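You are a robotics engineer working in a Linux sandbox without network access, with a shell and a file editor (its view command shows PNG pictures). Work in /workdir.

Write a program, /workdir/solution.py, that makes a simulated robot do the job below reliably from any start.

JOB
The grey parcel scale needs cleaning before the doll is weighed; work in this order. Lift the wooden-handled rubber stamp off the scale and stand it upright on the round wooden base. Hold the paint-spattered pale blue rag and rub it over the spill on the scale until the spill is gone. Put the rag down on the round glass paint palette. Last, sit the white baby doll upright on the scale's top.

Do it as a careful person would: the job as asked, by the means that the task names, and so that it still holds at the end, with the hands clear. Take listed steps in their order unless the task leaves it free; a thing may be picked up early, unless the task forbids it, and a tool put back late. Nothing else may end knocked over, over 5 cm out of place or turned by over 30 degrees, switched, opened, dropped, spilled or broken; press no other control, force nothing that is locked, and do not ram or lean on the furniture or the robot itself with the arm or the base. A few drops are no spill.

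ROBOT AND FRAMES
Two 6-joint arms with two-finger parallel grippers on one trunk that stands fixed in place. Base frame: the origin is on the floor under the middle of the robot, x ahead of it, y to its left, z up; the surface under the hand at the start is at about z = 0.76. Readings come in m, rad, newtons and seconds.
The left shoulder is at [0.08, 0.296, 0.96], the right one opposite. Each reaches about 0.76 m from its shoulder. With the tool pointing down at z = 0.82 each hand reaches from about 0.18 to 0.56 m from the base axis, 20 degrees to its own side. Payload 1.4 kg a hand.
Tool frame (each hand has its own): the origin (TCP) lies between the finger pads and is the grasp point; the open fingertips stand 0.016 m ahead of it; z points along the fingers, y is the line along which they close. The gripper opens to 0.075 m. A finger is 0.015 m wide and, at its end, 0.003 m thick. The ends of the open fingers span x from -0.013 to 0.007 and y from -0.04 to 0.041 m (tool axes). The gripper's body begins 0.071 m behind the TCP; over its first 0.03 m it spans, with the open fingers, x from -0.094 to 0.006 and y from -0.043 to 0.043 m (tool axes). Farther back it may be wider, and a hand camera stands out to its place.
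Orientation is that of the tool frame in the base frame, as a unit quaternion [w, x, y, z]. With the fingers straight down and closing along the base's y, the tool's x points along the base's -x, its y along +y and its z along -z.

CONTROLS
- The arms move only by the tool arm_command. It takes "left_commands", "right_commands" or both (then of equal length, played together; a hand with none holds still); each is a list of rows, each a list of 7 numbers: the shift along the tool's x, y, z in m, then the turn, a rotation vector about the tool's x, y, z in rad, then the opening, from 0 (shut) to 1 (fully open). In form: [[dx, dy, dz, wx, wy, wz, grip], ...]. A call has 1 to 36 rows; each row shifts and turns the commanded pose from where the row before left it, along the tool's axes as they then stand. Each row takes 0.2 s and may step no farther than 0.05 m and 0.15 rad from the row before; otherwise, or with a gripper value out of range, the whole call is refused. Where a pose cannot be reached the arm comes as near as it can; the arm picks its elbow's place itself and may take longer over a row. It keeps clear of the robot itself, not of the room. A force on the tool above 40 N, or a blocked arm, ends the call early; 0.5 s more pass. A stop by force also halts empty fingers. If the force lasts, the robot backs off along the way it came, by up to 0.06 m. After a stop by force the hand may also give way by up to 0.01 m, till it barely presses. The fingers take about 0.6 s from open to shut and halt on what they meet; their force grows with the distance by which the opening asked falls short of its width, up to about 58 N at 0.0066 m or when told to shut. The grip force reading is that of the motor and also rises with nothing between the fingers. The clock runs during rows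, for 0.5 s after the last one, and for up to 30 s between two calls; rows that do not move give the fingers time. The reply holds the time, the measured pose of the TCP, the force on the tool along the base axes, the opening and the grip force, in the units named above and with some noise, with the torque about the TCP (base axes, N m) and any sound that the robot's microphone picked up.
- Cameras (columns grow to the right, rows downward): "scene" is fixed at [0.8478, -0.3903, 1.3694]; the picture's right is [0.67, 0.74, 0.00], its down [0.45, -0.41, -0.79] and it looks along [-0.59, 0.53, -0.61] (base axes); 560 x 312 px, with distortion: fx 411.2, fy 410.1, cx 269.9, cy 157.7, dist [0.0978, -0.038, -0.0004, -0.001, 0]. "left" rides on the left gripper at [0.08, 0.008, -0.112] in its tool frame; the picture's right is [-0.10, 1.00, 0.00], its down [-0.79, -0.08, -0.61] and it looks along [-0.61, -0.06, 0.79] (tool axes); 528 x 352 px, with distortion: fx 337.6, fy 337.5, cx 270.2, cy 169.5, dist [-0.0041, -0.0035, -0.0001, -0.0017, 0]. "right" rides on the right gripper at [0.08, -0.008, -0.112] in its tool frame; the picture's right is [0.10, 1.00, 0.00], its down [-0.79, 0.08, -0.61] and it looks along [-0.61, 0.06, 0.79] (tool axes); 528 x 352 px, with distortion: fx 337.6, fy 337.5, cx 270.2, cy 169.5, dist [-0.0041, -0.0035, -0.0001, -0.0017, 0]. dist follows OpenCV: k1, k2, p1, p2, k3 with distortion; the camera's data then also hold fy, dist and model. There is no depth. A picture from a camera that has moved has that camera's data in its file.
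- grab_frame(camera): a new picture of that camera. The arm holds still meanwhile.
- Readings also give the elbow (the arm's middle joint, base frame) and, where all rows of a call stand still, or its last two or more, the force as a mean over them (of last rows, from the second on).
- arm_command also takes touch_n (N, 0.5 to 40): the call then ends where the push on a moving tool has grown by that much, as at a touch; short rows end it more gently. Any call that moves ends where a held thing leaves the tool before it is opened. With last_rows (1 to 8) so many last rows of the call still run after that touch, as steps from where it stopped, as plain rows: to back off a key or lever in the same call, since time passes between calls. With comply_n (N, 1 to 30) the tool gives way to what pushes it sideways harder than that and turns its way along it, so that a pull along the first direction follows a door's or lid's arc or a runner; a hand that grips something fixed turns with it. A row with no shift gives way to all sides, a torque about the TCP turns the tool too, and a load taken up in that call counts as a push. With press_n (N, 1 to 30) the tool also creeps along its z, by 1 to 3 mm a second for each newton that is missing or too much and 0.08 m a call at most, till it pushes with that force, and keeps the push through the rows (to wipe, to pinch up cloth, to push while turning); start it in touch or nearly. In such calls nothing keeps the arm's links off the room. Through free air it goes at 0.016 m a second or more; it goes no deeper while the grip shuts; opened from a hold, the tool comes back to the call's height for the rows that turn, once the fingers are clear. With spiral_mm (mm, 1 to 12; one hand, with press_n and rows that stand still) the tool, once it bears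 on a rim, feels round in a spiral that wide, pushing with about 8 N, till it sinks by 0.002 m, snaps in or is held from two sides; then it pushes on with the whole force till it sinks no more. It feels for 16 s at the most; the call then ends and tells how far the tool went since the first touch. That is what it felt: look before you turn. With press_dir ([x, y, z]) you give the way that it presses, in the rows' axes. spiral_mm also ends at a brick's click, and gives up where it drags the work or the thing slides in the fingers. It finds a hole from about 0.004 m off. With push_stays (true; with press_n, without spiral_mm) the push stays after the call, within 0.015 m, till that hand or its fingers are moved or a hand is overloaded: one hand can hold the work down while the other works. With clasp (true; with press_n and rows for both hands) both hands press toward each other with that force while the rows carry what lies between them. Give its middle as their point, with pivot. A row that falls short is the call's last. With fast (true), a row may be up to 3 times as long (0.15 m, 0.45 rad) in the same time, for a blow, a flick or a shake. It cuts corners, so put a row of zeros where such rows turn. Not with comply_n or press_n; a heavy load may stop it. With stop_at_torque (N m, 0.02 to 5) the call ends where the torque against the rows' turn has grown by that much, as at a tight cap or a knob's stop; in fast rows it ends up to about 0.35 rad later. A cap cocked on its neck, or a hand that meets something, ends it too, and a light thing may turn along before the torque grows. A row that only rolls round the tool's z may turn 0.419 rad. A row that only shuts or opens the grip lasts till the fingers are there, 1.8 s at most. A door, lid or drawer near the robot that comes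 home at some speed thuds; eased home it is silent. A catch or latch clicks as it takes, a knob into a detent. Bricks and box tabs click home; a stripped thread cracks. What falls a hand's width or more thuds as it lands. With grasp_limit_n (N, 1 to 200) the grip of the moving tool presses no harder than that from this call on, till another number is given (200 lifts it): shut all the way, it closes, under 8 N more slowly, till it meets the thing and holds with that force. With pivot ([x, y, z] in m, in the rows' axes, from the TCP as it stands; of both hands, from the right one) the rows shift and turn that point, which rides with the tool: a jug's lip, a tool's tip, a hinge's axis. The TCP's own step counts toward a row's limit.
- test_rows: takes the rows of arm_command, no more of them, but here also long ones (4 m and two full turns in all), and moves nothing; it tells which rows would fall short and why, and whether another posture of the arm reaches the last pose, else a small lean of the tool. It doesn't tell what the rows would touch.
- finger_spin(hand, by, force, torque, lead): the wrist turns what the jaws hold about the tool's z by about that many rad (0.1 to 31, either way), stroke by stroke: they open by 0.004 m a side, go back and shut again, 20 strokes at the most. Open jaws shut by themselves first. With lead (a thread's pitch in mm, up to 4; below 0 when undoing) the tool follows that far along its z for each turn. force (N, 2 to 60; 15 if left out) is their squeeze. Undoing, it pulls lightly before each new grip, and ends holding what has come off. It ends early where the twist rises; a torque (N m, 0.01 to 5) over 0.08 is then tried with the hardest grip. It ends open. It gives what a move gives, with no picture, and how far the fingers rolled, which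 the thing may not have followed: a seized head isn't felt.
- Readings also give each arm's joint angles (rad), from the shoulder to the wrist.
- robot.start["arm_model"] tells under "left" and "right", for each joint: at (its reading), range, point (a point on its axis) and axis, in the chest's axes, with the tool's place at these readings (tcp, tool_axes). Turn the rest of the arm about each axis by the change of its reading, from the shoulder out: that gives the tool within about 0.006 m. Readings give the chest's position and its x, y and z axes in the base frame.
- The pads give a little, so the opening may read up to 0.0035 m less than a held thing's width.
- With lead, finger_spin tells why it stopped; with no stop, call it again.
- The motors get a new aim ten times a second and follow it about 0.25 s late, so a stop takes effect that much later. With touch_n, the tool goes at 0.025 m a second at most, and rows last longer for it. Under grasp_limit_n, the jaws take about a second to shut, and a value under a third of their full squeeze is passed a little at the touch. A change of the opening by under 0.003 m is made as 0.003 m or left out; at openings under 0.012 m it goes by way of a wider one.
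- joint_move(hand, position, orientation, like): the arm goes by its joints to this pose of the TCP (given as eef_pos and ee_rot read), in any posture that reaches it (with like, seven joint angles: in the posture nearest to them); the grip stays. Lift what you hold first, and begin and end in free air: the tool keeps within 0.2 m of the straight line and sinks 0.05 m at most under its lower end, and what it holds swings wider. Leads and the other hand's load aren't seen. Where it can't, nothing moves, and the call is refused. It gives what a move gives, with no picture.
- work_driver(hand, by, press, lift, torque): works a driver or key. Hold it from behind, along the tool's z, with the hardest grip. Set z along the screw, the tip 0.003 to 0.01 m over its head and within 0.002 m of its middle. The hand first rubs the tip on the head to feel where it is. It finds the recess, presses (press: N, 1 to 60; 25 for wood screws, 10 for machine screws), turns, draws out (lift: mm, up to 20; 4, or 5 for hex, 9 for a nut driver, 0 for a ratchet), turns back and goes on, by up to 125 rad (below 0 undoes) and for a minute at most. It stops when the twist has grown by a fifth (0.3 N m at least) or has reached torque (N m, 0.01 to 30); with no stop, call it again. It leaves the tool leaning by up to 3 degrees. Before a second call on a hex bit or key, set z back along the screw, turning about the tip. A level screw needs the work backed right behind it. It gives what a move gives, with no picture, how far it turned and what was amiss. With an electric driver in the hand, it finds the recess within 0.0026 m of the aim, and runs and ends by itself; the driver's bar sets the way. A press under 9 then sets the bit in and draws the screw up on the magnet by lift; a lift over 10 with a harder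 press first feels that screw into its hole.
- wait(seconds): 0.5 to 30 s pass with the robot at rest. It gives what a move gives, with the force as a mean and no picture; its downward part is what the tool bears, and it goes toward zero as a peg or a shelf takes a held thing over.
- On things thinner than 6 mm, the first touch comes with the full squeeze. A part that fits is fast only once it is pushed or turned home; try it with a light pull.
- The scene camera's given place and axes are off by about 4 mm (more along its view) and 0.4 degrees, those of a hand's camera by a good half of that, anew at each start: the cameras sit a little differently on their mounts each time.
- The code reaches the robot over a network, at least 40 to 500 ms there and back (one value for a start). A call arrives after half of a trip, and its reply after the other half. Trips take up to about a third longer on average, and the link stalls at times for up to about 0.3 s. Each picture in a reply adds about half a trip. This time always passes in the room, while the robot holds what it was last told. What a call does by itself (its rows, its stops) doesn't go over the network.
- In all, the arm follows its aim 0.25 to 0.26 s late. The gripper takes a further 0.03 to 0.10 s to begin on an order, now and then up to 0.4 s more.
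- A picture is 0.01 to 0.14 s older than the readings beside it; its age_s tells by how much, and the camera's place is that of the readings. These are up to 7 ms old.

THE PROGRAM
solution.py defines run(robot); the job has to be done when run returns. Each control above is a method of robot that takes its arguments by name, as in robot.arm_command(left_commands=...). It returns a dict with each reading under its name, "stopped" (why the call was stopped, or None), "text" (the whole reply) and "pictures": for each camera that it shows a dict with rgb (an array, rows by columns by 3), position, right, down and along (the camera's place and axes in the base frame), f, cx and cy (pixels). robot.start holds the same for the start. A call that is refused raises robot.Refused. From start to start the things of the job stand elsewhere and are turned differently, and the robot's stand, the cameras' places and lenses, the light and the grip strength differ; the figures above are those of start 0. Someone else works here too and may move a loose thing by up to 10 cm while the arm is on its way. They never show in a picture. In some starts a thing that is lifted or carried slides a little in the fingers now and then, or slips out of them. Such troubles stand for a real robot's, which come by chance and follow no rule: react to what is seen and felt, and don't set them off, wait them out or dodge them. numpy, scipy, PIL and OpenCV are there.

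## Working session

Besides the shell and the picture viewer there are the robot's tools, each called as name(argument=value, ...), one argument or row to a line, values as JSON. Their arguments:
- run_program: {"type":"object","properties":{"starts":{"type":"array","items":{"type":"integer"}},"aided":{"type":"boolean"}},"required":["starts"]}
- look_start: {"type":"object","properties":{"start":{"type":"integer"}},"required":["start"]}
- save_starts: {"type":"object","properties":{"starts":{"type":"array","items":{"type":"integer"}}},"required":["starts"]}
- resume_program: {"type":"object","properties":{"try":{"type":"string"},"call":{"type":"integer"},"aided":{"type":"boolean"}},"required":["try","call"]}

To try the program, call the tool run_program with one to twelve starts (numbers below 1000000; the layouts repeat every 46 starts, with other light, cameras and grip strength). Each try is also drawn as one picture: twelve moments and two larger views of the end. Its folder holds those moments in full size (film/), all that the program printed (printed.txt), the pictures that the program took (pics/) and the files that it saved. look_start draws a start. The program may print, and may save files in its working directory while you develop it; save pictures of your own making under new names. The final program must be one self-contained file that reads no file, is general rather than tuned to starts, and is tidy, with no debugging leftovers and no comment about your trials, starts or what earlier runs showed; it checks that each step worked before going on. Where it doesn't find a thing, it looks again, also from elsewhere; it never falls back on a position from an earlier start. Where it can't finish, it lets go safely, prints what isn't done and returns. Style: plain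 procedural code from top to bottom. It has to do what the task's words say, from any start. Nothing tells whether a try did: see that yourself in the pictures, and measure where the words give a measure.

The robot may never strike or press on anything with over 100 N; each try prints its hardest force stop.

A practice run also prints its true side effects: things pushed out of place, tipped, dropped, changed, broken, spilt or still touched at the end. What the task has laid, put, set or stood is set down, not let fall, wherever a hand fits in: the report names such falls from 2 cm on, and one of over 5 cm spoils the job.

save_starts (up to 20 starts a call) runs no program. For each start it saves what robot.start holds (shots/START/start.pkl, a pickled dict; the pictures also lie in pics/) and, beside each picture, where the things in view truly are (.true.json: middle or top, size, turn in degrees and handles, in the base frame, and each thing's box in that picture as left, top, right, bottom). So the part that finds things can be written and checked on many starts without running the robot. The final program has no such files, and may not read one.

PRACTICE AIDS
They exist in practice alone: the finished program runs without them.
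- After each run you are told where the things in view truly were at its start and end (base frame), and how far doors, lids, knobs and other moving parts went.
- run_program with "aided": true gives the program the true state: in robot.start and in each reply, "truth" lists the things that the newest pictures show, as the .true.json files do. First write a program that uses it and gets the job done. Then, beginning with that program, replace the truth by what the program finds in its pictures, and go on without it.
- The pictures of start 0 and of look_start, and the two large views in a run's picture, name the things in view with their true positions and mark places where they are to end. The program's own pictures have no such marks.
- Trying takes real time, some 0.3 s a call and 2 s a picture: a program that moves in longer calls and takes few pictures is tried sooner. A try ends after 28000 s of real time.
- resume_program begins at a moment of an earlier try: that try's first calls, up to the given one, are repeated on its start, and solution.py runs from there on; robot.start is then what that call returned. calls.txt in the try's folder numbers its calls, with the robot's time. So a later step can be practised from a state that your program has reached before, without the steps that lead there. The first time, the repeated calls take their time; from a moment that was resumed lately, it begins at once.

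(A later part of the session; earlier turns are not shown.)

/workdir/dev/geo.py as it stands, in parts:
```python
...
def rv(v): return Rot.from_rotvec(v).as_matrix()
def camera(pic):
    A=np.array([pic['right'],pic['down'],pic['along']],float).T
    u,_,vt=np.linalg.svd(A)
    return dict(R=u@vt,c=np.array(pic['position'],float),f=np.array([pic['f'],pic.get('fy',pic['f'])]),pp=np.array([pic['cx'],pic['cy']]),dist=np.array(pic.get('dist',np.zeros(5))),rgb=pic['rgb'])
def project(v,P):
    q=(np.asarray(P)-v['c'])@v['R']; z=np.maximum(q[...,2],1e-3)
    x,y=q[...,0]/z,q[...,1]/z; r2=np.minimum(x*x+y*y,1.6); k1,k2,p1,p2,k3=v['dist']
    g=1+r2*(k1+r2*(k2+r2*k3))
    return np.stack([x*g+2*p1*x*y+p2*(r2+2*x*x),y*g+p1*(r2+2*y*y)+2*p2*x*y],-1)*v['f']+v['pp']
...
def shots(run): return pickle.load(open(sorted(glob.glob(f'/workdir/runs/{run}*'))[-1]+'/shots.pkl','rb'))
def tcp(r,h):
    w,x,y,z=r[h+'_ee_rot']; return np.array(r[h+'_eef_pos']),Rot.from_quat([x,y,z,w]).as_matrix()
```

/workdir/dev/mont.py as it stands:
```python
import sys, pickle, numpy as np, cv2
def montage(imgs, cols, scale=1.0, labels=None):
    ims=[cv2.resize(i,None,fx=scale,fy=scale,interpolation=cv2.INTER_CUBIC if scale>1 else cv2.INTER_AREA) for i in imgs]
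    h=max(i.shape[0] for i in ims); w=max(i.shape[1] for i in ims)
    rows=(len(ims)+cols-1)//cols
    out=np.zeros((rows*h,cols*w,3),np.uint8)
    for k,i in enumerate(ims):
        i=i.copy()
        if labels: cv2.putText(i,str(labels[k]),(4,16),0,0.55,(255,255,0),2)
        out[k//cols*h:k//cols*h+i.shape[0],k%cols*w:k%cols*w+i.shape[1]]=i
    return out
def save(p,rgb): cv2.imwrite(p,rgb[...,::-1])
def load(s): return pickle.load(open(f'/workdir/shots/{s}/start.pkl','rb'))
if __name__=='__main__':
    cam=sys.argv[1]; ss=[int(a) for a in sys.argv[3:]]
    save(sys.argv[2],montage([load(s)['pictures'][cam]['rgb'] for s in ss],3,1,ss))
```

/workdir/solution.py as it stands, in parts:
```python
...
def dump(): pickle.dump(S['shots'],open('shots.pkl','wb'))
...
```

View /workdir/dev/m1.png

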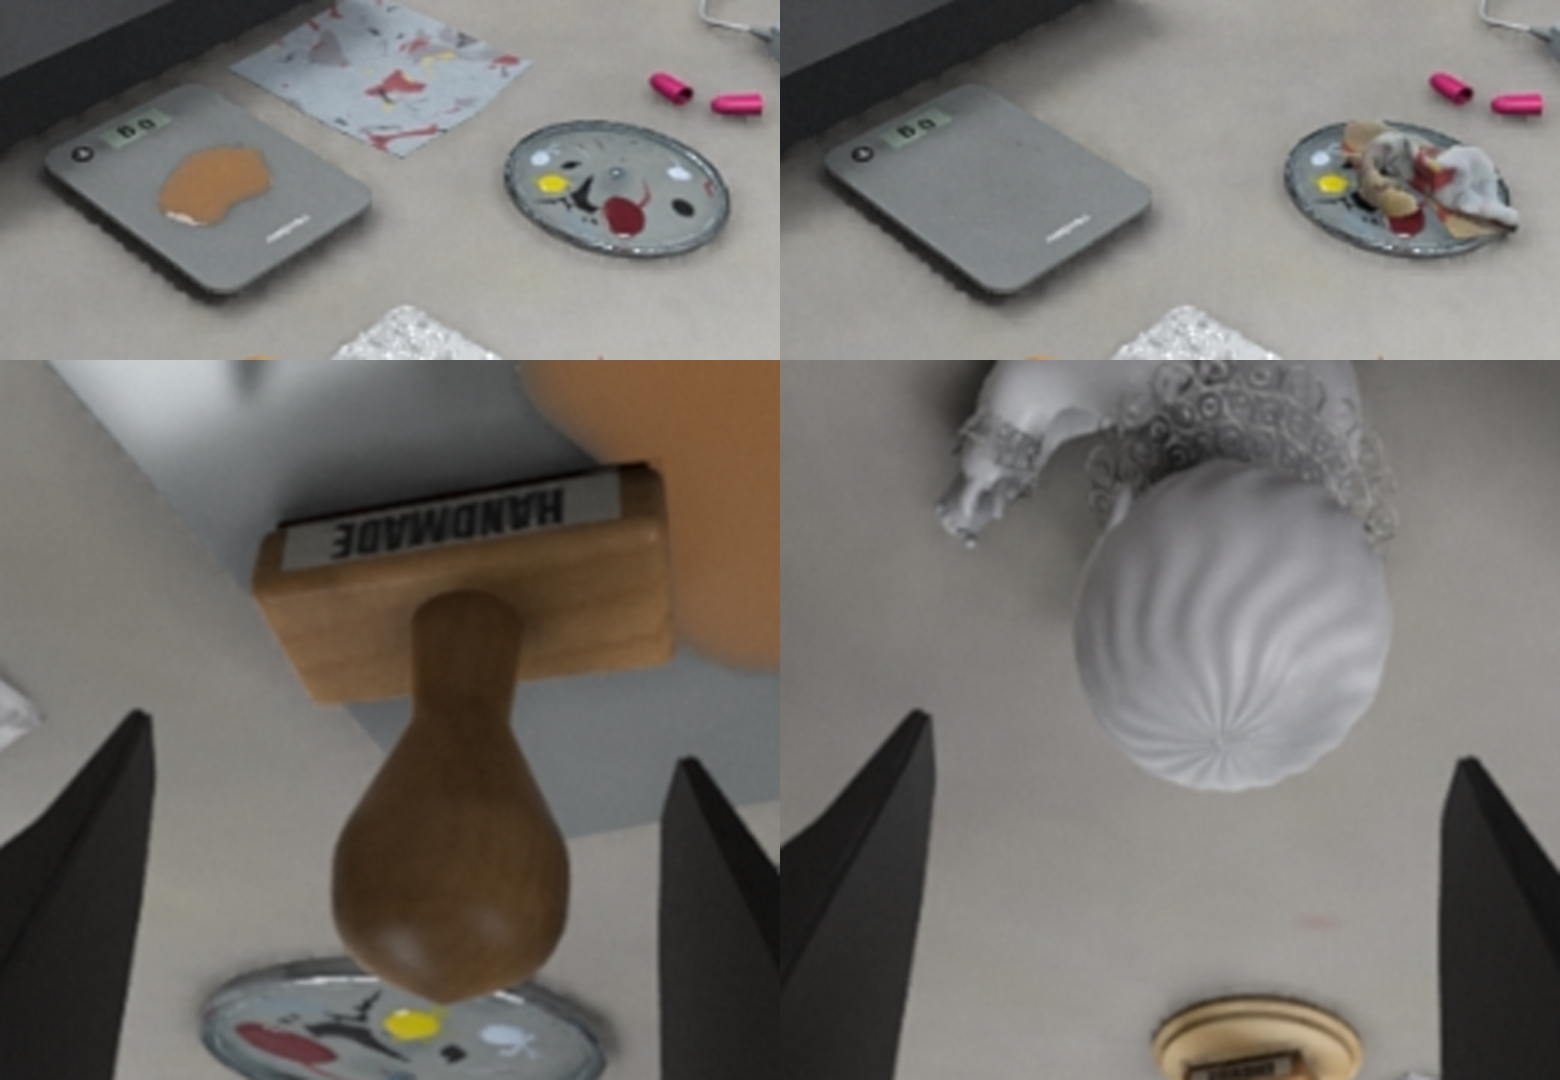

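```bash
cd /workdir/dev; cat > gt.py <<'E'
from geo import *
def circle(c,r,n=48):
    a=np.arange(n)*2*np.pi/n; N=np.c_[np.cos(a),np.sin(a),0*a]
    return np.array(c)+r*N,N
def rrect(c,hx,hy,r,yaw=0,step=0.008):
    P=[];N=[]
    for k in range(4):
        a,b=(hx,hy) if k%2==0 else (hy,hx); Q=rv([0,0,yaw+k*np.pi/2])
        for t in np.linspace(-(b-r),b-r,int(2*(b-r)/step)): P.append(Q@[a,t,0]);N.append(Q@[1,0,0])
        if r>0:
          for t in (0.4,0.785,1.17):
            n=np.array([np.cos(t),np.sin(t),0]);P.append(Q@(np.array([a-r,b-r,0])+r*n));N.append(Q@n)
    return np.array(c)+np.array(P),np.array(N)
def grads(rgb,s):
    L=np.log(cv2.GaussianBlur(rgb.astype(np.float32),(0,0),s)+8)
    F=np.dstack([L.mean(2),2.5*(L[...,0]-L[...,2]),2.5*(L[...,1]-(L[...,0]+L[...,2])/2)])
    return cv2.Sobel(F,-1,1,0)/8*s,cv2.Sobel(F,-1,0,1)/8*s
def fingermask(rgb):
    g=cv2.GaussianBlur(rgb.max(2).astype(np.float32),(0,0),1.5); ref=np.percentile(g[:120],70)
    m=(g<0.45*ref).astype(np.uint8); m[:105]=0; m[270:]=1
    n,l=cv2.connectedComponents(m); m=(l==l[-1,260]).astype(np.uint8)
    m=np.maximum.accumulate(m,0)
    return cv2.dilate(m,np.ones((9,9)))>0
def samp(im,uv):
    uv=uv.astype(np.float32); sh=uv.shape[:-1]; uv=uv.reshape(-1,2); n=len(uv); pad=-n%1024
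    uv=np.vstack([uv,np.zeros((pad,2),np.float32)]).reshape(-1,1024,2)
    o=cv2.remap(im,uv[...,0],uv[...,1],cv2.INTER_LINEAR)
    return o.reshape(len(uv)*1024,-1)[:n].reshape(*sh,-1)
def moved(v,x,p,R):
    Q=R@rv(x[:3])@R.T
    return {**v,'R':Q@v['R'],'c':p+Q@(v['c']-p)+x[3:6]}
def normals(v,P,N):
    T=np.cross(N,[0,0,1.]); uv=project(v,P); t=project(v,P+1e-3*T)-uv; t/=np.linalg.norm(t,axis=-1,keepdims=True)+1e-9
    return uv,np.stack([-t[...,1],t[...,0]],-1)
def strength(G,uv,n):
    return np.linalg.norm(samp(G[0],uv)*n[...,:1]+samp(G[1],uv)*n[...,1:],axis=-1)
def models(T):
    P=[];N=[]
    def add(a): P.append(a[0]);N.append(a[1])
    for t in T:
        if 'centre' not in t: continue
        c=t['centre']
        if t['name']=='parcel scale': add(rrect([c[0],c[1],0.777],0.11,0.085,0.018,np.radians(t['yaw']+90)))
        if t['name']=='display base': add(circle([c[0],c[1],0.768],0.050,24))
        if t['name']=='glass lid palette': add(circle([c[0],c[1],0.772],0.084,32))
        if t['name']=='parcel scale tare button': add(circle([c[0],c[1],0.780],0.009,12))
        if t['name']=='paint rag' and t['lies_open']>0.95:
            C=np.array(t['own_corners']); d=C[2]-C[1]; add(rrect(C.mean(0),0.099,0.099,0,np.arctan2(d[1],d[0]),0.016))
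    return np.vstack(P),np.vstack(N)
def fit(v,p,R,P,N,hand=True):
    m=fingermask(v['rgb']) if hand else np.zeros(v['rgb'].shape[:2],bool)
    G=[g*~m[...,None] for g in grads(v['rgb'],3)]
    best=(0,None); rng=np.radians(np.arange(-7,7.1,1)) if hand else [0]
    for a in rng:
        for b in rng:
            for c in rng[::2]:
                x=np.r_[a,b,c,0,0,0]; uv,n=normals(moved(v,x,p,R),P,N)
                s=np.minimum(strength(G,uv,n),0.06).sum()
                if s>best[0]: best=(s,x)
    x=best[1]; G=[g*~m[...,None] for g in grads(v['rgb'],1)]
    for w in (10,7,5,3,3):
        uv,n=normals(moved(v,x,p,R),P,N); o=np.arange(-w,w+.1,.25)
        s=strength(G,uv[:,None]+o[None,:,None]*n[:,None],n[:,None]); k=s.argmax(1); ok=(s.max(1)>0.015)&(k>0)&(k<len(o)-1)&(s.min(1)>0)
        e=uv+o[k,None]*n
        f=lambda x:np.r_[((project(moved(v,x,p,R),P)-e)*n).sum(1)[ok],x[3:]/0.008]
        r=least_squares(f,x,loss='soft_l1',f_scale=0.7); x=r.x
    return x,ok.sum(),np.median(np.abs(r.fun)),project(moved(v,x,p,R),P)
if __name__=='__main__':
    S=shots('003'); P,N=models(S[-1]['truth']); ims=[]
    for s in S[:16]:
        v=camera(s['pic']); p,R=tcp(s['r'],s['cam']); x,n,e,uv=fit(v,p,R,P,N)
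        print(s['cam'],p.round(2),np.round(s['r'][s['cam']+'_joint angles'],1),'rot',np.degrees(x[:3]).round(1),'mm',(x[3:]*1e3).round(1),n,round(e,2))
        im=np.clip(v['rgb']*(200/np.percentile(v['rgb'],97)),0,255).astype(np.uint8)
        for u in uv:
            if abs(u).max()<2000: cv2.circle(im,(int(round(u[0])),int(round(u[1]))),1,(0,255,0),-1)
        ims.append(im)
    save('m1.png',montage([ims[i] for i in (0,2,4,8,12,15)],3))
E
time python3 gt.py
```

```text
right [0.26 0.08 0.95] [1.  0.8 0.  0.9 1.5 1.6 1. ] rot [ 1.3 -1.1 -2.9] mm [-0.1 -4.8 -3.5] 64 0.3
right [0.26 0.08 0.95] [1.  0.8 0.  0.8 1.5 1.6 0.5] rot [ 1.9 -0.  -2.4] mm [ 1.2 -3.7 -3.6] 78 0.43
right [0.26 0.08 0.95] [1.1 0.9 0.  0.7 1.5 1.6 0. ] rot [ 1.   0.7 -2.5] mm [ 4.4 -4.4 -3.6] 72 0.45
right [0.3  0.05 0.95] [1.  0.5 0.  1.3 1.  1.6 0.1] rot [ 0.8  0.7 -3.5] mm [ 0.9 -4.5 -2.7] 104 0.56
right [0.22 0.02 0.95] [1.1 0.5 0.  1.3 1.3 1.6 0.2] rot [ 1.5  1.4 -3. ] mm [ 6.  -0.8 -0.5] 66 0.32
right [0.3  0.08 0.89] [1.  1.  0.  0.7 1.4 1.6 0.1] rot [ 1.1  1.7 -3.6] mm [ 4.4 -0.5 -3.8] 64 0.47
right [0.3  0.08 0.89] [1.  0.5 0.  1.5 0.7 1.6 0.1] rot [ 1.9  1.2 -3.4] mm [-2.9 -7.7  0.1] 85 0.56
right [ 0.2  -0.05  0.98] [1.  0.2 0.  1.6 1.3 1.6 0.1] rot [ 1.1  1.1 -2.7] mm [ 4.7 -1.1 -1.6] 70 0.4
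left [0.26 0.12 0.95] [0.6 0.1 0.  1.8 1.2 1.6 0.6] rot [-3.4 -1.7 -0.5] mm [-0.3 -8.4  6.8] 58 0.76
left [0.26 0.12 0.95] [0.7 0.2 0.  1.8 1.2 1.6 0.1] rot [-1.4 -0.6 -0.8] mm [1.9 1.2 7.5] 64 0.35
left [0.26 0.12 0.95] [ 0.8  0.2  0.   1.8  1.2  1.6 -0.3] rot [-2.1  0.8 -0.6] mm [ 1.8 -2.4  6. ] 57 0.29
left [0.3  0.15 0.95] [ 0.6 -0.1  0.   2.   0.9  1.6 -0. ] rot [-2.1 -0.   0.2] mm [-5.  -0.3  9.3] 38 0.47
left [0.22 0.2  0.95] [ 0.6 -0.1  0.   2.1  1.2  1.6 -0. ] rot [-2.2 -0.1 -0.5] mm [ 2.3 -1.6  7.7] 102 0.5
left [0.3  0.16 0.89] [ 0.5  0.2  0.   1.9  1.   1.6 -0.1] rot [-1.7 -0.7 -0.8] mm [-0.3  0.7  5.5] 64 0.51
left [0.3  0.16 0.89] [ 0.5 -0.1  0.   2.3  0.5  1.5 -0.1] rot [-0.8 -0.5 -0.4] mm [-0.3  3.4  4.7] 44 0.24
left [0.2  0.25 0.98] [ 0.4 -0.3  0.   2.1  1.4  1.6 -0.2] rot [-3.1 -1.4 -1.1] mm [-8.2 -1.6  4.2] 91 0.31
real	0m6.043s
user	0m6.001s
sys	0m0.155s
```

View /workdir/dev/m1.png

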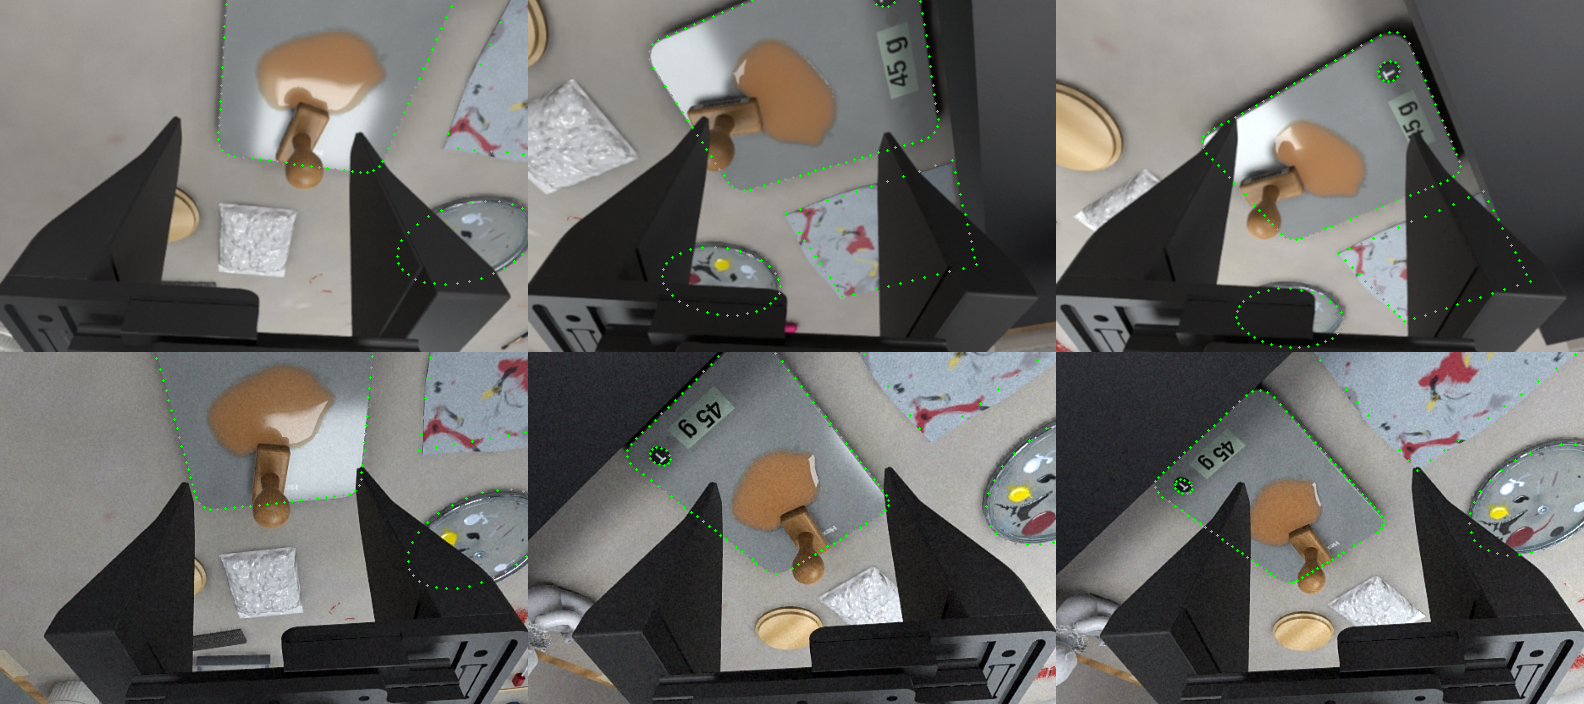

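```bash
cd /workdir/dev; python3 -c "
from geo import *
S=shots('004')
ims=[]
for i in (2,31,10,34):
    im=(255*(S[i]['pic']['rgb']/255.)**0.5).astype(np.uint8); im=cv2.resize(im,None,fx=1.5,fy=1.5,interpolation=cv2.INTER_CUBIC)
    for x in range(0,528,50): cv2.line(im,(int(x*1.5),0),(int(x*1.5),528),(0,255,0),1); cv2.putText(im,str(x),(int(x*1.5),12),0,.45,(255,0,0),1)
    for y in range(0,352,50): cv2.line(im,(0,int(y*1.5)),(792,int(y*1.5)),(0,255,0),1); cv2.putText(im,str(y),(0,int(y*1.5)+12),0,.45,(255,0,0),1)
    ims.append(im); print(S[i]['cam'],S[i]['r'][S[i]['cam']+'_opening'])
save('m1.png',montage(ims[:2],2))"
```

```text
right 0.075
right 0.0
left 0.0601
right 0.0
```

View /workdir/dev/m1.png

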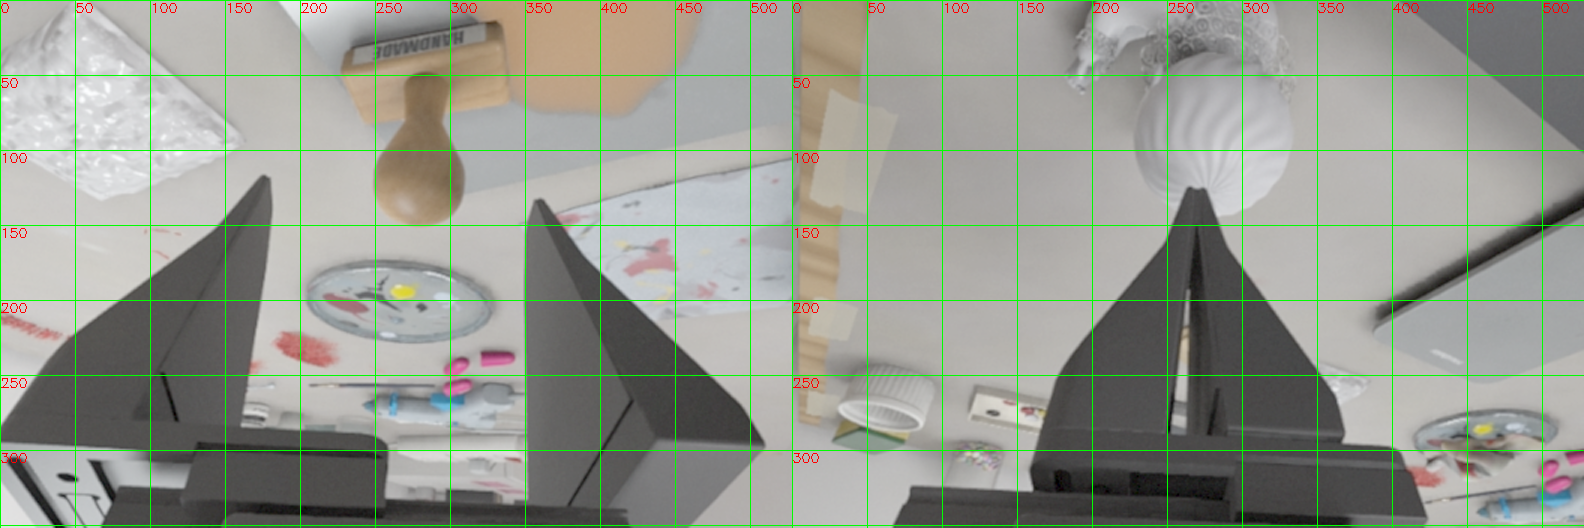

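```bash
cd /workdir/dev; python3 -c "
from geo import *
S=shots('004'); s=S[2]; v=camera(s['pic']); p,R=tcp(s['r'],'right')
v['c']=R.T@(v['c']-p); v['R']=R.T@v['R']
for n,a,b,sg in (('tipL',(176,117),(265,125),-1),('kinkL',(145,153),(248,163),-1),('bulgeL',(45,229),(176,251),-1),('cornerL',(0,288),(163,300),-1),('innerL',(161,283),(250,288),-1),('tipR',(360,132),(273,125),1),('kinkR',(388,172),(289,163),1),('bulgeR',(492,266),(361,257),1),('cornerR',(510,297),(367,285),1),('inR',(351,300),(266,290),1)):
    r=least_squares(lambda P:np.r_[project(v,P+[0,sg*.0375,0])-a,project(v,P)-b],[0,0,0.]); print(n,r.x.round(4),r.cost.round(1))
"
```

```text
tipL [ 0.0064 -0.0023  0.0134] 0.0
kinkL [ 0.0045 -0.0082 -0.0116] 0.9
bulgeL [-0.0013 -0.0271 -0.047 ] 46.5
cornerL [ 0.0032 -0.0256 -0.0672] 2.3
innerL [-0.0494 -0.0032 -0.029 ] 0.0
tipR [0.0077 0.001  0.0118] 0.1
kinkR [ 0.0062  0.0068 -0.0128] 0.3
bulgeR [ 0.0074  0.0245 -0.0546] 0.3
cornerR [ 0.0082  0.0237 -0.0643] 4.7
inR [-0.051   0.0037 -0.0298] 7.4
```

```bash
cd /workdir/dev; cat > p1_motion.py <<'E'
"""Clean the parcel scale and sit the doll on it.

Order of work: stamp from the scale to the wooden base, wipe the spill with the rag,
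rag to the palette, doll onto the scale.  Lengths are in metres, in the base frame.
"""
import cv2
import numpy as np
from scipy.optimize import least_squares
from scipy.spatial.transform import Rotation

UP = np.array([0.0, 0.0, 1.0])
HANDS = ("left", "right")

# Sizes of the things.
TABLE = 0.76
SCALE_TOP = TABLE + 0.018
BASE_TOP = TABLE + 0.012
PALETTE_RIM = TABLE + 0.014
KNOB_HEIGHT, KNOB_RADIUS = 0.061, 0.0155      # middle of the stamp's knob over its foot
HEAD_HEIGHT, HEAD_RADIUS = 0.100, 0.0285      # middle of the doll's head over its seat
BASE_RADIUS, PALETTE_RADIUS, RAG_HALF = 0.050, 0.084, 0.099
SCALE_HALF = (0.110, 0.085)
PAN_OFFSET = 0.018                            # from the scale's middle, away from its display
BUTTON = (-0.086, -0.055)                     # tare button, in the scale's axes

# The robot.
TRAVEL_HEIGHT = 0.945                         # the whole hand is higher than the doll here
FINGERTIP = 0.016
WRIST = np.array([-0.044, 0.0, -0.240])       # the wrist's pitch joint, in tool axes
REACH = 0.497                                 # from shoulder to wrist, short of a stretched arm

robot = None
now = {}        # newest readings
grip = {}       # opening last asked of each hand
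pivot = {}      # each arm's upright first axis
things = {}     # where each thing was last seen


# ---------------------------------------------------------------- moving the arms

def turn(vector):
    return Rotation.from_rotvec(vector).as_matrix()


def flat(vector):
    return np.linalg.norm(np.asarray(vector)[..., :2], axis=-1)


def at_height(point, z):
    return np.array([point[0], point[1], z])


def heading(angle):
    return np.array([np.cos(angle), np.sin(angle), 0.0])


def attitude(yaw, lean):
    """Tool axes: fingers down, then leaning toward the heading yaw."""
    return turn([0, 0, yaw]) @ turn([0, -lean, 0]) @ np.diag([-1.0, 1.0, -1.0])


def pose(hand):
    w, x, y, z = now[hand + "_ee_rot"]
    return np.array(now[hand + "_eef_pos"]), Rotation.from_quat([x, y, z, w]).as_matrix()


def bearing(hand, point):
    """Heading of a point as seen from the arm's first axis."""
    return np.arctan2(point[1] - pivot[hand][1], point[0] - pivot[hand][0])


def path(hand, start, end, step=0.03):
    """Poses from start to end, in an arc round the arm's first axis."""
    (p0, axes0), (p1, axes1) = start, end
    a0, a1 = bearing(hand, p0), bearing(hand, p1)
    r0, r1 = flat(p0 - pivot[hand]), flat(p1 - pivot[hand])
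    twist = Rotation.from_matrix(axes0.T @ turn([0, 0, a0 - a1]) @ axes1).as_rotvec()
    length = np.linalg.norm([r1 - r0, (a1 - a0) * max(r0, r1), p1[2] - p0[2]])
    count = int(max(length / step, (np.linalg.norm(twist) + abs(a1 - a0)) / 0.13)) + 1
    poses = []
    for t in np.arange(1, count + 1) / count:
        point = pivot[hand] + (r0 + t * (r1 - r0)) * heading(a0 + t * (a1 - a0))
        poses.append((at_height(point, p0[2] + t * (p1[2] - p0[2])),
                      turn([0, 0, t * (a1 - a0)]) @ axes0 @ turn(t * twist)))
    return poses


def rows_through(hand, poses):
    rows = []
    for (p0, axes0), (p1, axes1) in zip([pose(hand)] + poses, poses):
        spin = Rotation.from_matrix(axes0.T @ axes1).as_rotvec()
        rows.append([float(v) for v in (*axes0.T @ (p1 - p0), *spin, grip[hand])])
    return rows


def play(hand, rows, **options):
    """Run rows; returns why they were stopped, or None."""
    for first in range(0, len(rows), 36):
        reply = robot.arm_command(**{hand + "_commands": rows[first:first + 36]}, **options)
        now.update(reply)
        if reply["stopped"]:
            return reply["stopped"]
    return None


def move(hand, point, axes=None, step=0.03, within=None, **options):
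    """Move the tool; with `within`, make up for the soft joints till it is that near."""
    goal = (np.array(point, float), pose(hand)[1] if axes is None else axes)
    stopped = play(hand, rows_through(hand, path(hand, pose(hand), goal, step)), **options)
    for _ in range(3 if within else 0):
        miss = np.linalg.norm(pose(hand)[0] - goal[0])
        if stopped or miss < within or miss > 0.04:
            break
        stopped = play(hand, rows_through(hand, path(hand, pose(hand), goal, step)))
    return stopped


def set_grip(hand, opening, **options):
    grip[hand] = opening
    play(hand, [[0, 0, 0, 0, 0, 0, opening]], **options)


def rise(hand):
    point = pose(hand)[0]
    if point[2] < TRAVEL_HEIGHT - 0.012:
        move(hand, at_height(point, TRAVEL_HEIGHT), within=0.012)


def travel(hand, point, axes, within=None):
    """Go to a pose by way of the height at which the hand clears everything."""
    rise(hand)
    if point[2] < TRAVEL_HEIGHT - 0.012:
        move(hand, at_height(point, TRAVEL_HEIGHT), axes, step=0.04)
    return move(hand, point, axes, step=0.04, within=within)


def park(hand):
    """Take the hand up and out to its own side."""
    side = 0.7 * np.sign(pivot[hand][1])
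    point = at_height(pivot[hand] + 0.22 * heading(side), 0.99)
    if np.linalg.norm(pose(hand)[0] - point) > 0.03:
        travel(hand, point, attitude(side, 0.0))


def feel_down(hand, lowest, force=4.0):
    """Lower the tool till it meets something; returns whether it did so above `lowest`."""
    for _ in range(5):
        before = pose(hand)[0]
        if before[2] < lowest + 0.002:
            return False
        stopped = move(hand, at_height(before, lowest - 0.004), step=0.004, touch_n=force)
        if stopped and before[2] - pose(hand)[0][2] < 0.0025:
            return True
    return False


# ---------------------------------------------------------------- choosing how to hold the hand

def hand_points():
    """Points on the outside of the open gripper and its camera, in tool axes."""
    points = [(x, y, z) for x in (-0.094, -0.044, 0.006) for y in (-0.05, 0, 0.05) for z in (-0.071, -0.1)]
    points += [(x, y, z) for x in (0.06, 0.1) for y in (-0.03, 0, 0.03) for z in (-0.095, -0.135)]
    points += [(0.03, 0, -0.12), (-0.01, 0, -0.17), (0.0, 0, -0.24)]
    for side in (-1, 1):
        points += [(0, side * 0.04, FINGERTIP), (0, side * 0.046, -0.015),
                   (0, side * 0.063, -0.05), (-0.05, side * 0.05, -0.035)]
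    return np.array(points)


def obstacles(leave_out=None):
    """The tall things as upright cylinders: (middle, radius, top)."""
    cylinders = []
    if "doll" in things and leave_out != "doll":
        head = things["doll"]
        cylinders += [(head, 0.035, head[2] + 0.032), (head, 0.078, head[2] - 0.028)]
    if "stamp" in things and leave_out != "stamp":
        knob = things["stamp"]
        cylinders += [(knob, 0.018, knob[2] + 0.018), (knob, 0.036, knob[2] - 0.036)]
    return cylinders


def clearance(poses, leave_out=None, load=None):
    """Least room between the tall things and the hand with its load (points round the TCP)."""
    points = np.vstack([p + hand_points() @ axes.T for p, axes in poses]
                       + [p + load for p, _ in poses if load is not None])
    gaps = [np.maximum(flat(points - middle) - radius, points[:, 2] - top).min()
            for middle, radius, top in obstacles(leave_out)]
    return min(gaps, default=1.0)


def stretch(hand, point, axes):
    """Distance from the shoulder to the wrist."""
    wrist = point + axes @ WRIST - pivot[hand]
    return np.hypot(flat(wrist) - 0.02, wrist[2])


def reachable(hand, poses):
    """Ask the robot whether the arm, coming from above, gets to these poses."""
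    point, axes = poses[0]
    radial = bearing(hand, point)
    entry = (at_height(pivot[hand] + 0.3 * heading(radial), TRAVEL_HEIGHT), attitude(radial, 0.2))
    reply = robot.test_rows(**{hand + "_commands": rows_through(hand, [entry] + poses)})
    return "short" not in reply["text"]


def choose_yaw(hand, lean, stops, leave_out=None, room=0.015):
    """Tool axes with this lean that suit all poses that stops(axes) lists, or None."""
    radial = bearing(hand, stops(attitude(0, 0))[-1])
    for twist in (0, 0.3, -0.3, 0.6, -0.6, 0.9, -0.9, 1.25, -1.25):
        axes = attitude(radial + twist, lean)
        poses = [(point, axes) for point in stops(axes)]
        if (max(stretch(hand, *p) for p in poses) < REACH and clearance(poses, leave_out) > room
                and reachable(hand, poses)):
            return axes
    return None
E
cat > p3_aided.py <<'E'

import pickle
SHOTS=[]; LAST={}
LEANS = np.radians([0, 8, 16, 22, 28, 34, 40, 46, 52, -10, -20])
def T(name,key='centre'):
    return LAST[(name,key=='top')]
def track(r):
    for t in r.get('truth') or []:
        k=(t['name'],'top' in t); c=np.array(t.get('centre',t.get('top')))
        if t['name'] in('silicone finger cap','glue trimming') : continue
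        if k in LAST and t['name'] in('rubber stamp','display base','paint rag','glass lid palette','baby doll','parcel scale','moss bag') and not k[1]:
            o=np.array(LAST[k]['centre'])
            if np.linalg.norm(o-c)>0.004 and t['name']!=now.get('busy'): print('   MOVED',t['name'],o,'->',c,t.get('yaw'),t.get('tilt'),'at',now['clock'],now.get('tag'))
        LAST[k]=t
def snap(c,tag=''):
    r=robot.grab_frame(camera=c); now['tag']=tag; track(r)
    SHOTS.append(dict(cam=c,tag=tag,pic=r['pictures'][c],truth=list(LAST.values()),r={k:v for k,v in now.items() if k not in('pictures','truth','arm_model')}))
    for k,n,key in (('stamp','rubber stamp','handles'),('doll','doll head','handles')):
        if (n,False) in LAST: things[k]=np.array(T(n)[key][0])
    for k,n,key in (('base','display base','centre'),('pan','parcel scale pan','top'),('rag','paint rag','centre'),('palette','glass lid palette','centre')):
        if (n,key=='top') in LAST: things[k]=np.array(T(n,key)[key])
def rep(h,n=''):
    print(f"{now['clock']:6.1f} {n:10s}",h[0],pose(h)[0].round(4),'F',now[h+'_wrist_force'],'op',now[h+'_opening'],now[h+'_finger_force'], (now['stopped'] or '')[:110])
def tr(n):
    t=T(n); print('      ',n,t['centre'],t.get('yaw'),'tilt',t.get('tilt'),t.get('foot_top_z'))
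def look_at(hand,point,tag,back=0.12):
    a=bearing(hand,point); r=np.clip(flat(point-pivot[hand])-back+0.08,0.2,0.385)
    travel(hand,at_height(pivot[hand]+r*heading(a),0.96 if r>0.3 else 0.985),attitude(a,0)); snap(hand,tag)
def carry(name,hand,height,floor,target,top,tn):
    ball=things[name]; goal=at_height(target(),top+height)
    for lean in LEANS:
        a=choose_yaw(hand,lean,lambda R:[ball-0.09*R[:,2],ball+0.03*UP,ball-0.004*UP],name)
        b=a is not None and choose_yaw(hand,lean,lambda R:[goal-0.06*R[:,2],goal+0.03*UP,goal-0.004*UP],name)
        if a is not None and b is not None: break
    else: print('NO PLAN'); return
    print(name,'lean',np.degrees(lean).round(),'twist',round(np.arctan2(-a[1,0],-a[0,0])-bearing(hand,ball),2))
    grip[hand]=1
    for _ in range(4):
        ball=things[name]; travel(hand,ball-0.095*a[:,2],a); snap(hand,name+' far')
        if np.linalg.norm(things[name]-ball)>0.005: continue
        move(hand,ball-0.055*a[:,2],a,within=0.003); snap(hand,name+' near')
        if np.linalg.norm(things[name]-ball)>0.005: continue
        move(hand,ball+0.002*a[:,2],a,step=0.012,within=0.002); snap(hand,name+' at')
        if np.linalg.norm(things[name]-ball)<0.005: break
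    now['busy']=tn
    set_grip(hand,0,grasp_limit_n=30); rep(hand,'shut'); p0=pose(hand)[0]; hang=p0[2]-floor
    move(hand,at_height(p0,SCALE_TOP+0.022+hang),a,step=0.012,within=0.004); rep(hand,'lifted'); snap(hand,name+' lifted'); tr(tn)
    for _ in range(2):
        move(hand,at_height(target(),SCALE_TOP+0.022+hang),b,step=0.02,within=0.003); rep(hand,'over'); snap('scene',name+' over'); snap(hand,name+' over'); tr(tn)
        if flat(target()-pose(hand)[0])<0.006: break
    ok=feel_down(hand,top+hang-0.015); rep(hand,f'down {ok}'); print('      expected',round(top+hang,4))
    set_grip(hand,1); move(hand,pose(hand)[0]-0.07*b[:,2]+0.005*UP,step=0.02); snap(hand,name+' left'); tr(tn); now['busy']=None
def run(r):
    global robot
    robot=r; now.clear(); now.update(r.start); things.clear(); SHOTS.clear(); LAST.clear(); track(r.start)
    for h in HANDS:
        grip[h]=0; pivot[h]=at_height(r.start['arm_model'][h]['point'][0],now['chest position'][2])
    try: job()
    finally: pickle.dump(SHOTS,open('shots.pkl','wb'))
def job():
    park('left'); park('right'); snap('scene','start')
    for h,azs in (('right',(0.15,0.85)),('left',(0.1,-0.6))):
        for a in azs:
            travel(h,at_height(pivot[h]+0.21*heading(a),0.995),attitude(a,0)); snap(h,'survey')
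        grip[h]=1
        look_at(h,things['pan'],'scale',0.17); park(h)
    look_at('right',things['base'],'base',0.15)
    carry('stamp','right',KNOB_HEIGHT,SCALE_TOP,lambda:things['base'],BASE_TOP,'rubber stamp')
    look_at('right',things['pan'],'spill',0.17)
    park('right'); snap('scene','stamp done')
    h='left'; look_at(h,things['rag'],'rag',0.15)
    for _ in range(3):
        rag=things['rag']
        for lean in LEANS:
            a=choose_yaw(h,lean,lambda R:[at_height(rag,0.92),at_height(rag,0.78)])
            if a is not None: break
        grip[h]=0.8; travel(h,at_height(rag,0.87),a); snap(h,'rag near')
        if flat(things['rag']-rag)>0.01: continue
        move(h,at_height(rag,0.795),a,within=0.004); snap(h,'rag at')
        if flat(things['rag']-rag)<0.01: break
    now['busy']='paint rag'
    ok=feel_down(h,0.76,5); rep(h,f'rag {ok} {np.degrees(lean):.0f}')
    grip[h]=0; play(h,[[0,0,0,0,0,0,0]]*5,grasp_limit_n=200,press_n=5); rep(h,'pinched')
    move(h,at_height(rag,0.93),a,within=0.01); rep(h,'rag up'); snap(h,'rag up'); tr('paint rag')
    pan=things['pan']
    for lean in LEANS:
        a=choose_yaw(h,lean,lambda R:[at_height(pan,0.92)]+[at_height(pan+0.045*heading(k),0.795) for k in range(6)]+[at_height(pan,0.795)])
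        if a is not None: break
    print('wipe lean',np.degrees(lean))
    move(h,at_height(pan,0.93),a); move(h,at_height(pan,0.815),a,within=0.004)
    ok=feel_down(h,0.78); rep(h,f'pan {ok}'); z=pose(h)[0][2]
    pts=[(0,0.04),(0,-0.04),(0.025,-0.04),(0.025,0.04),(-0.025,0.04),(-0.025,-0.04),(0,0)]
    poses=[pose(h)]
    for d in pts: poses+=path(h,poses[-1],(at_height(pan[:2]+d,z),a),0.015)
    play(h,rows_through(h,poses[1:]),press_n=5,press_dir=[float(v) for v in -a[2]]); rep(h,'wiped')
    move(h,at_height(pan,0.93),a,within=0.01); rep(h,'up')
    pal=things['palette']
    for lean in LEANS:
        a=choose_yaw(h,lean,lambda R:[at_height(pal,0.92),at_height(pal,0.80)])
        if a is not None: break
    move(h,at_height(pal,0.92),a); rep(h,f'over pal {np.degrees(lean):.0f}'); snap('scene','wiped'); tr('paint rag')
    look_at('right',things['pan'],'wiped',0.17); park('right')
    snap(h,'over palette'); pal=things['palette']
    move(h,at_height(pal,0.90),a,within=0.004); move(h,at_height(pal,0.81),a,step=0.015,within=0.004); rep(h,'pal down')
    set_grip(h,1); move(h,at_height(pal,0.9)); look_at(h,pal,'rag down',0.15); park(h); snap('scene','rag done'); now['busy']=None
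    print('      rag-pal',(things['rag']-things['palette']).round(3),'corner r',flat(np.array(T('paint rag')['corners'])-things['palette']).round(3))
    carry('doll','right',HEAD_HEIGHT,TABLE,lambda:things['pan'],SCALE_TOP,'baby doll')
    park('right'); snap('scene','end')
E
cat p1_motion.py p3_aided.py > ../solution.py
```

```text
(no output)
```

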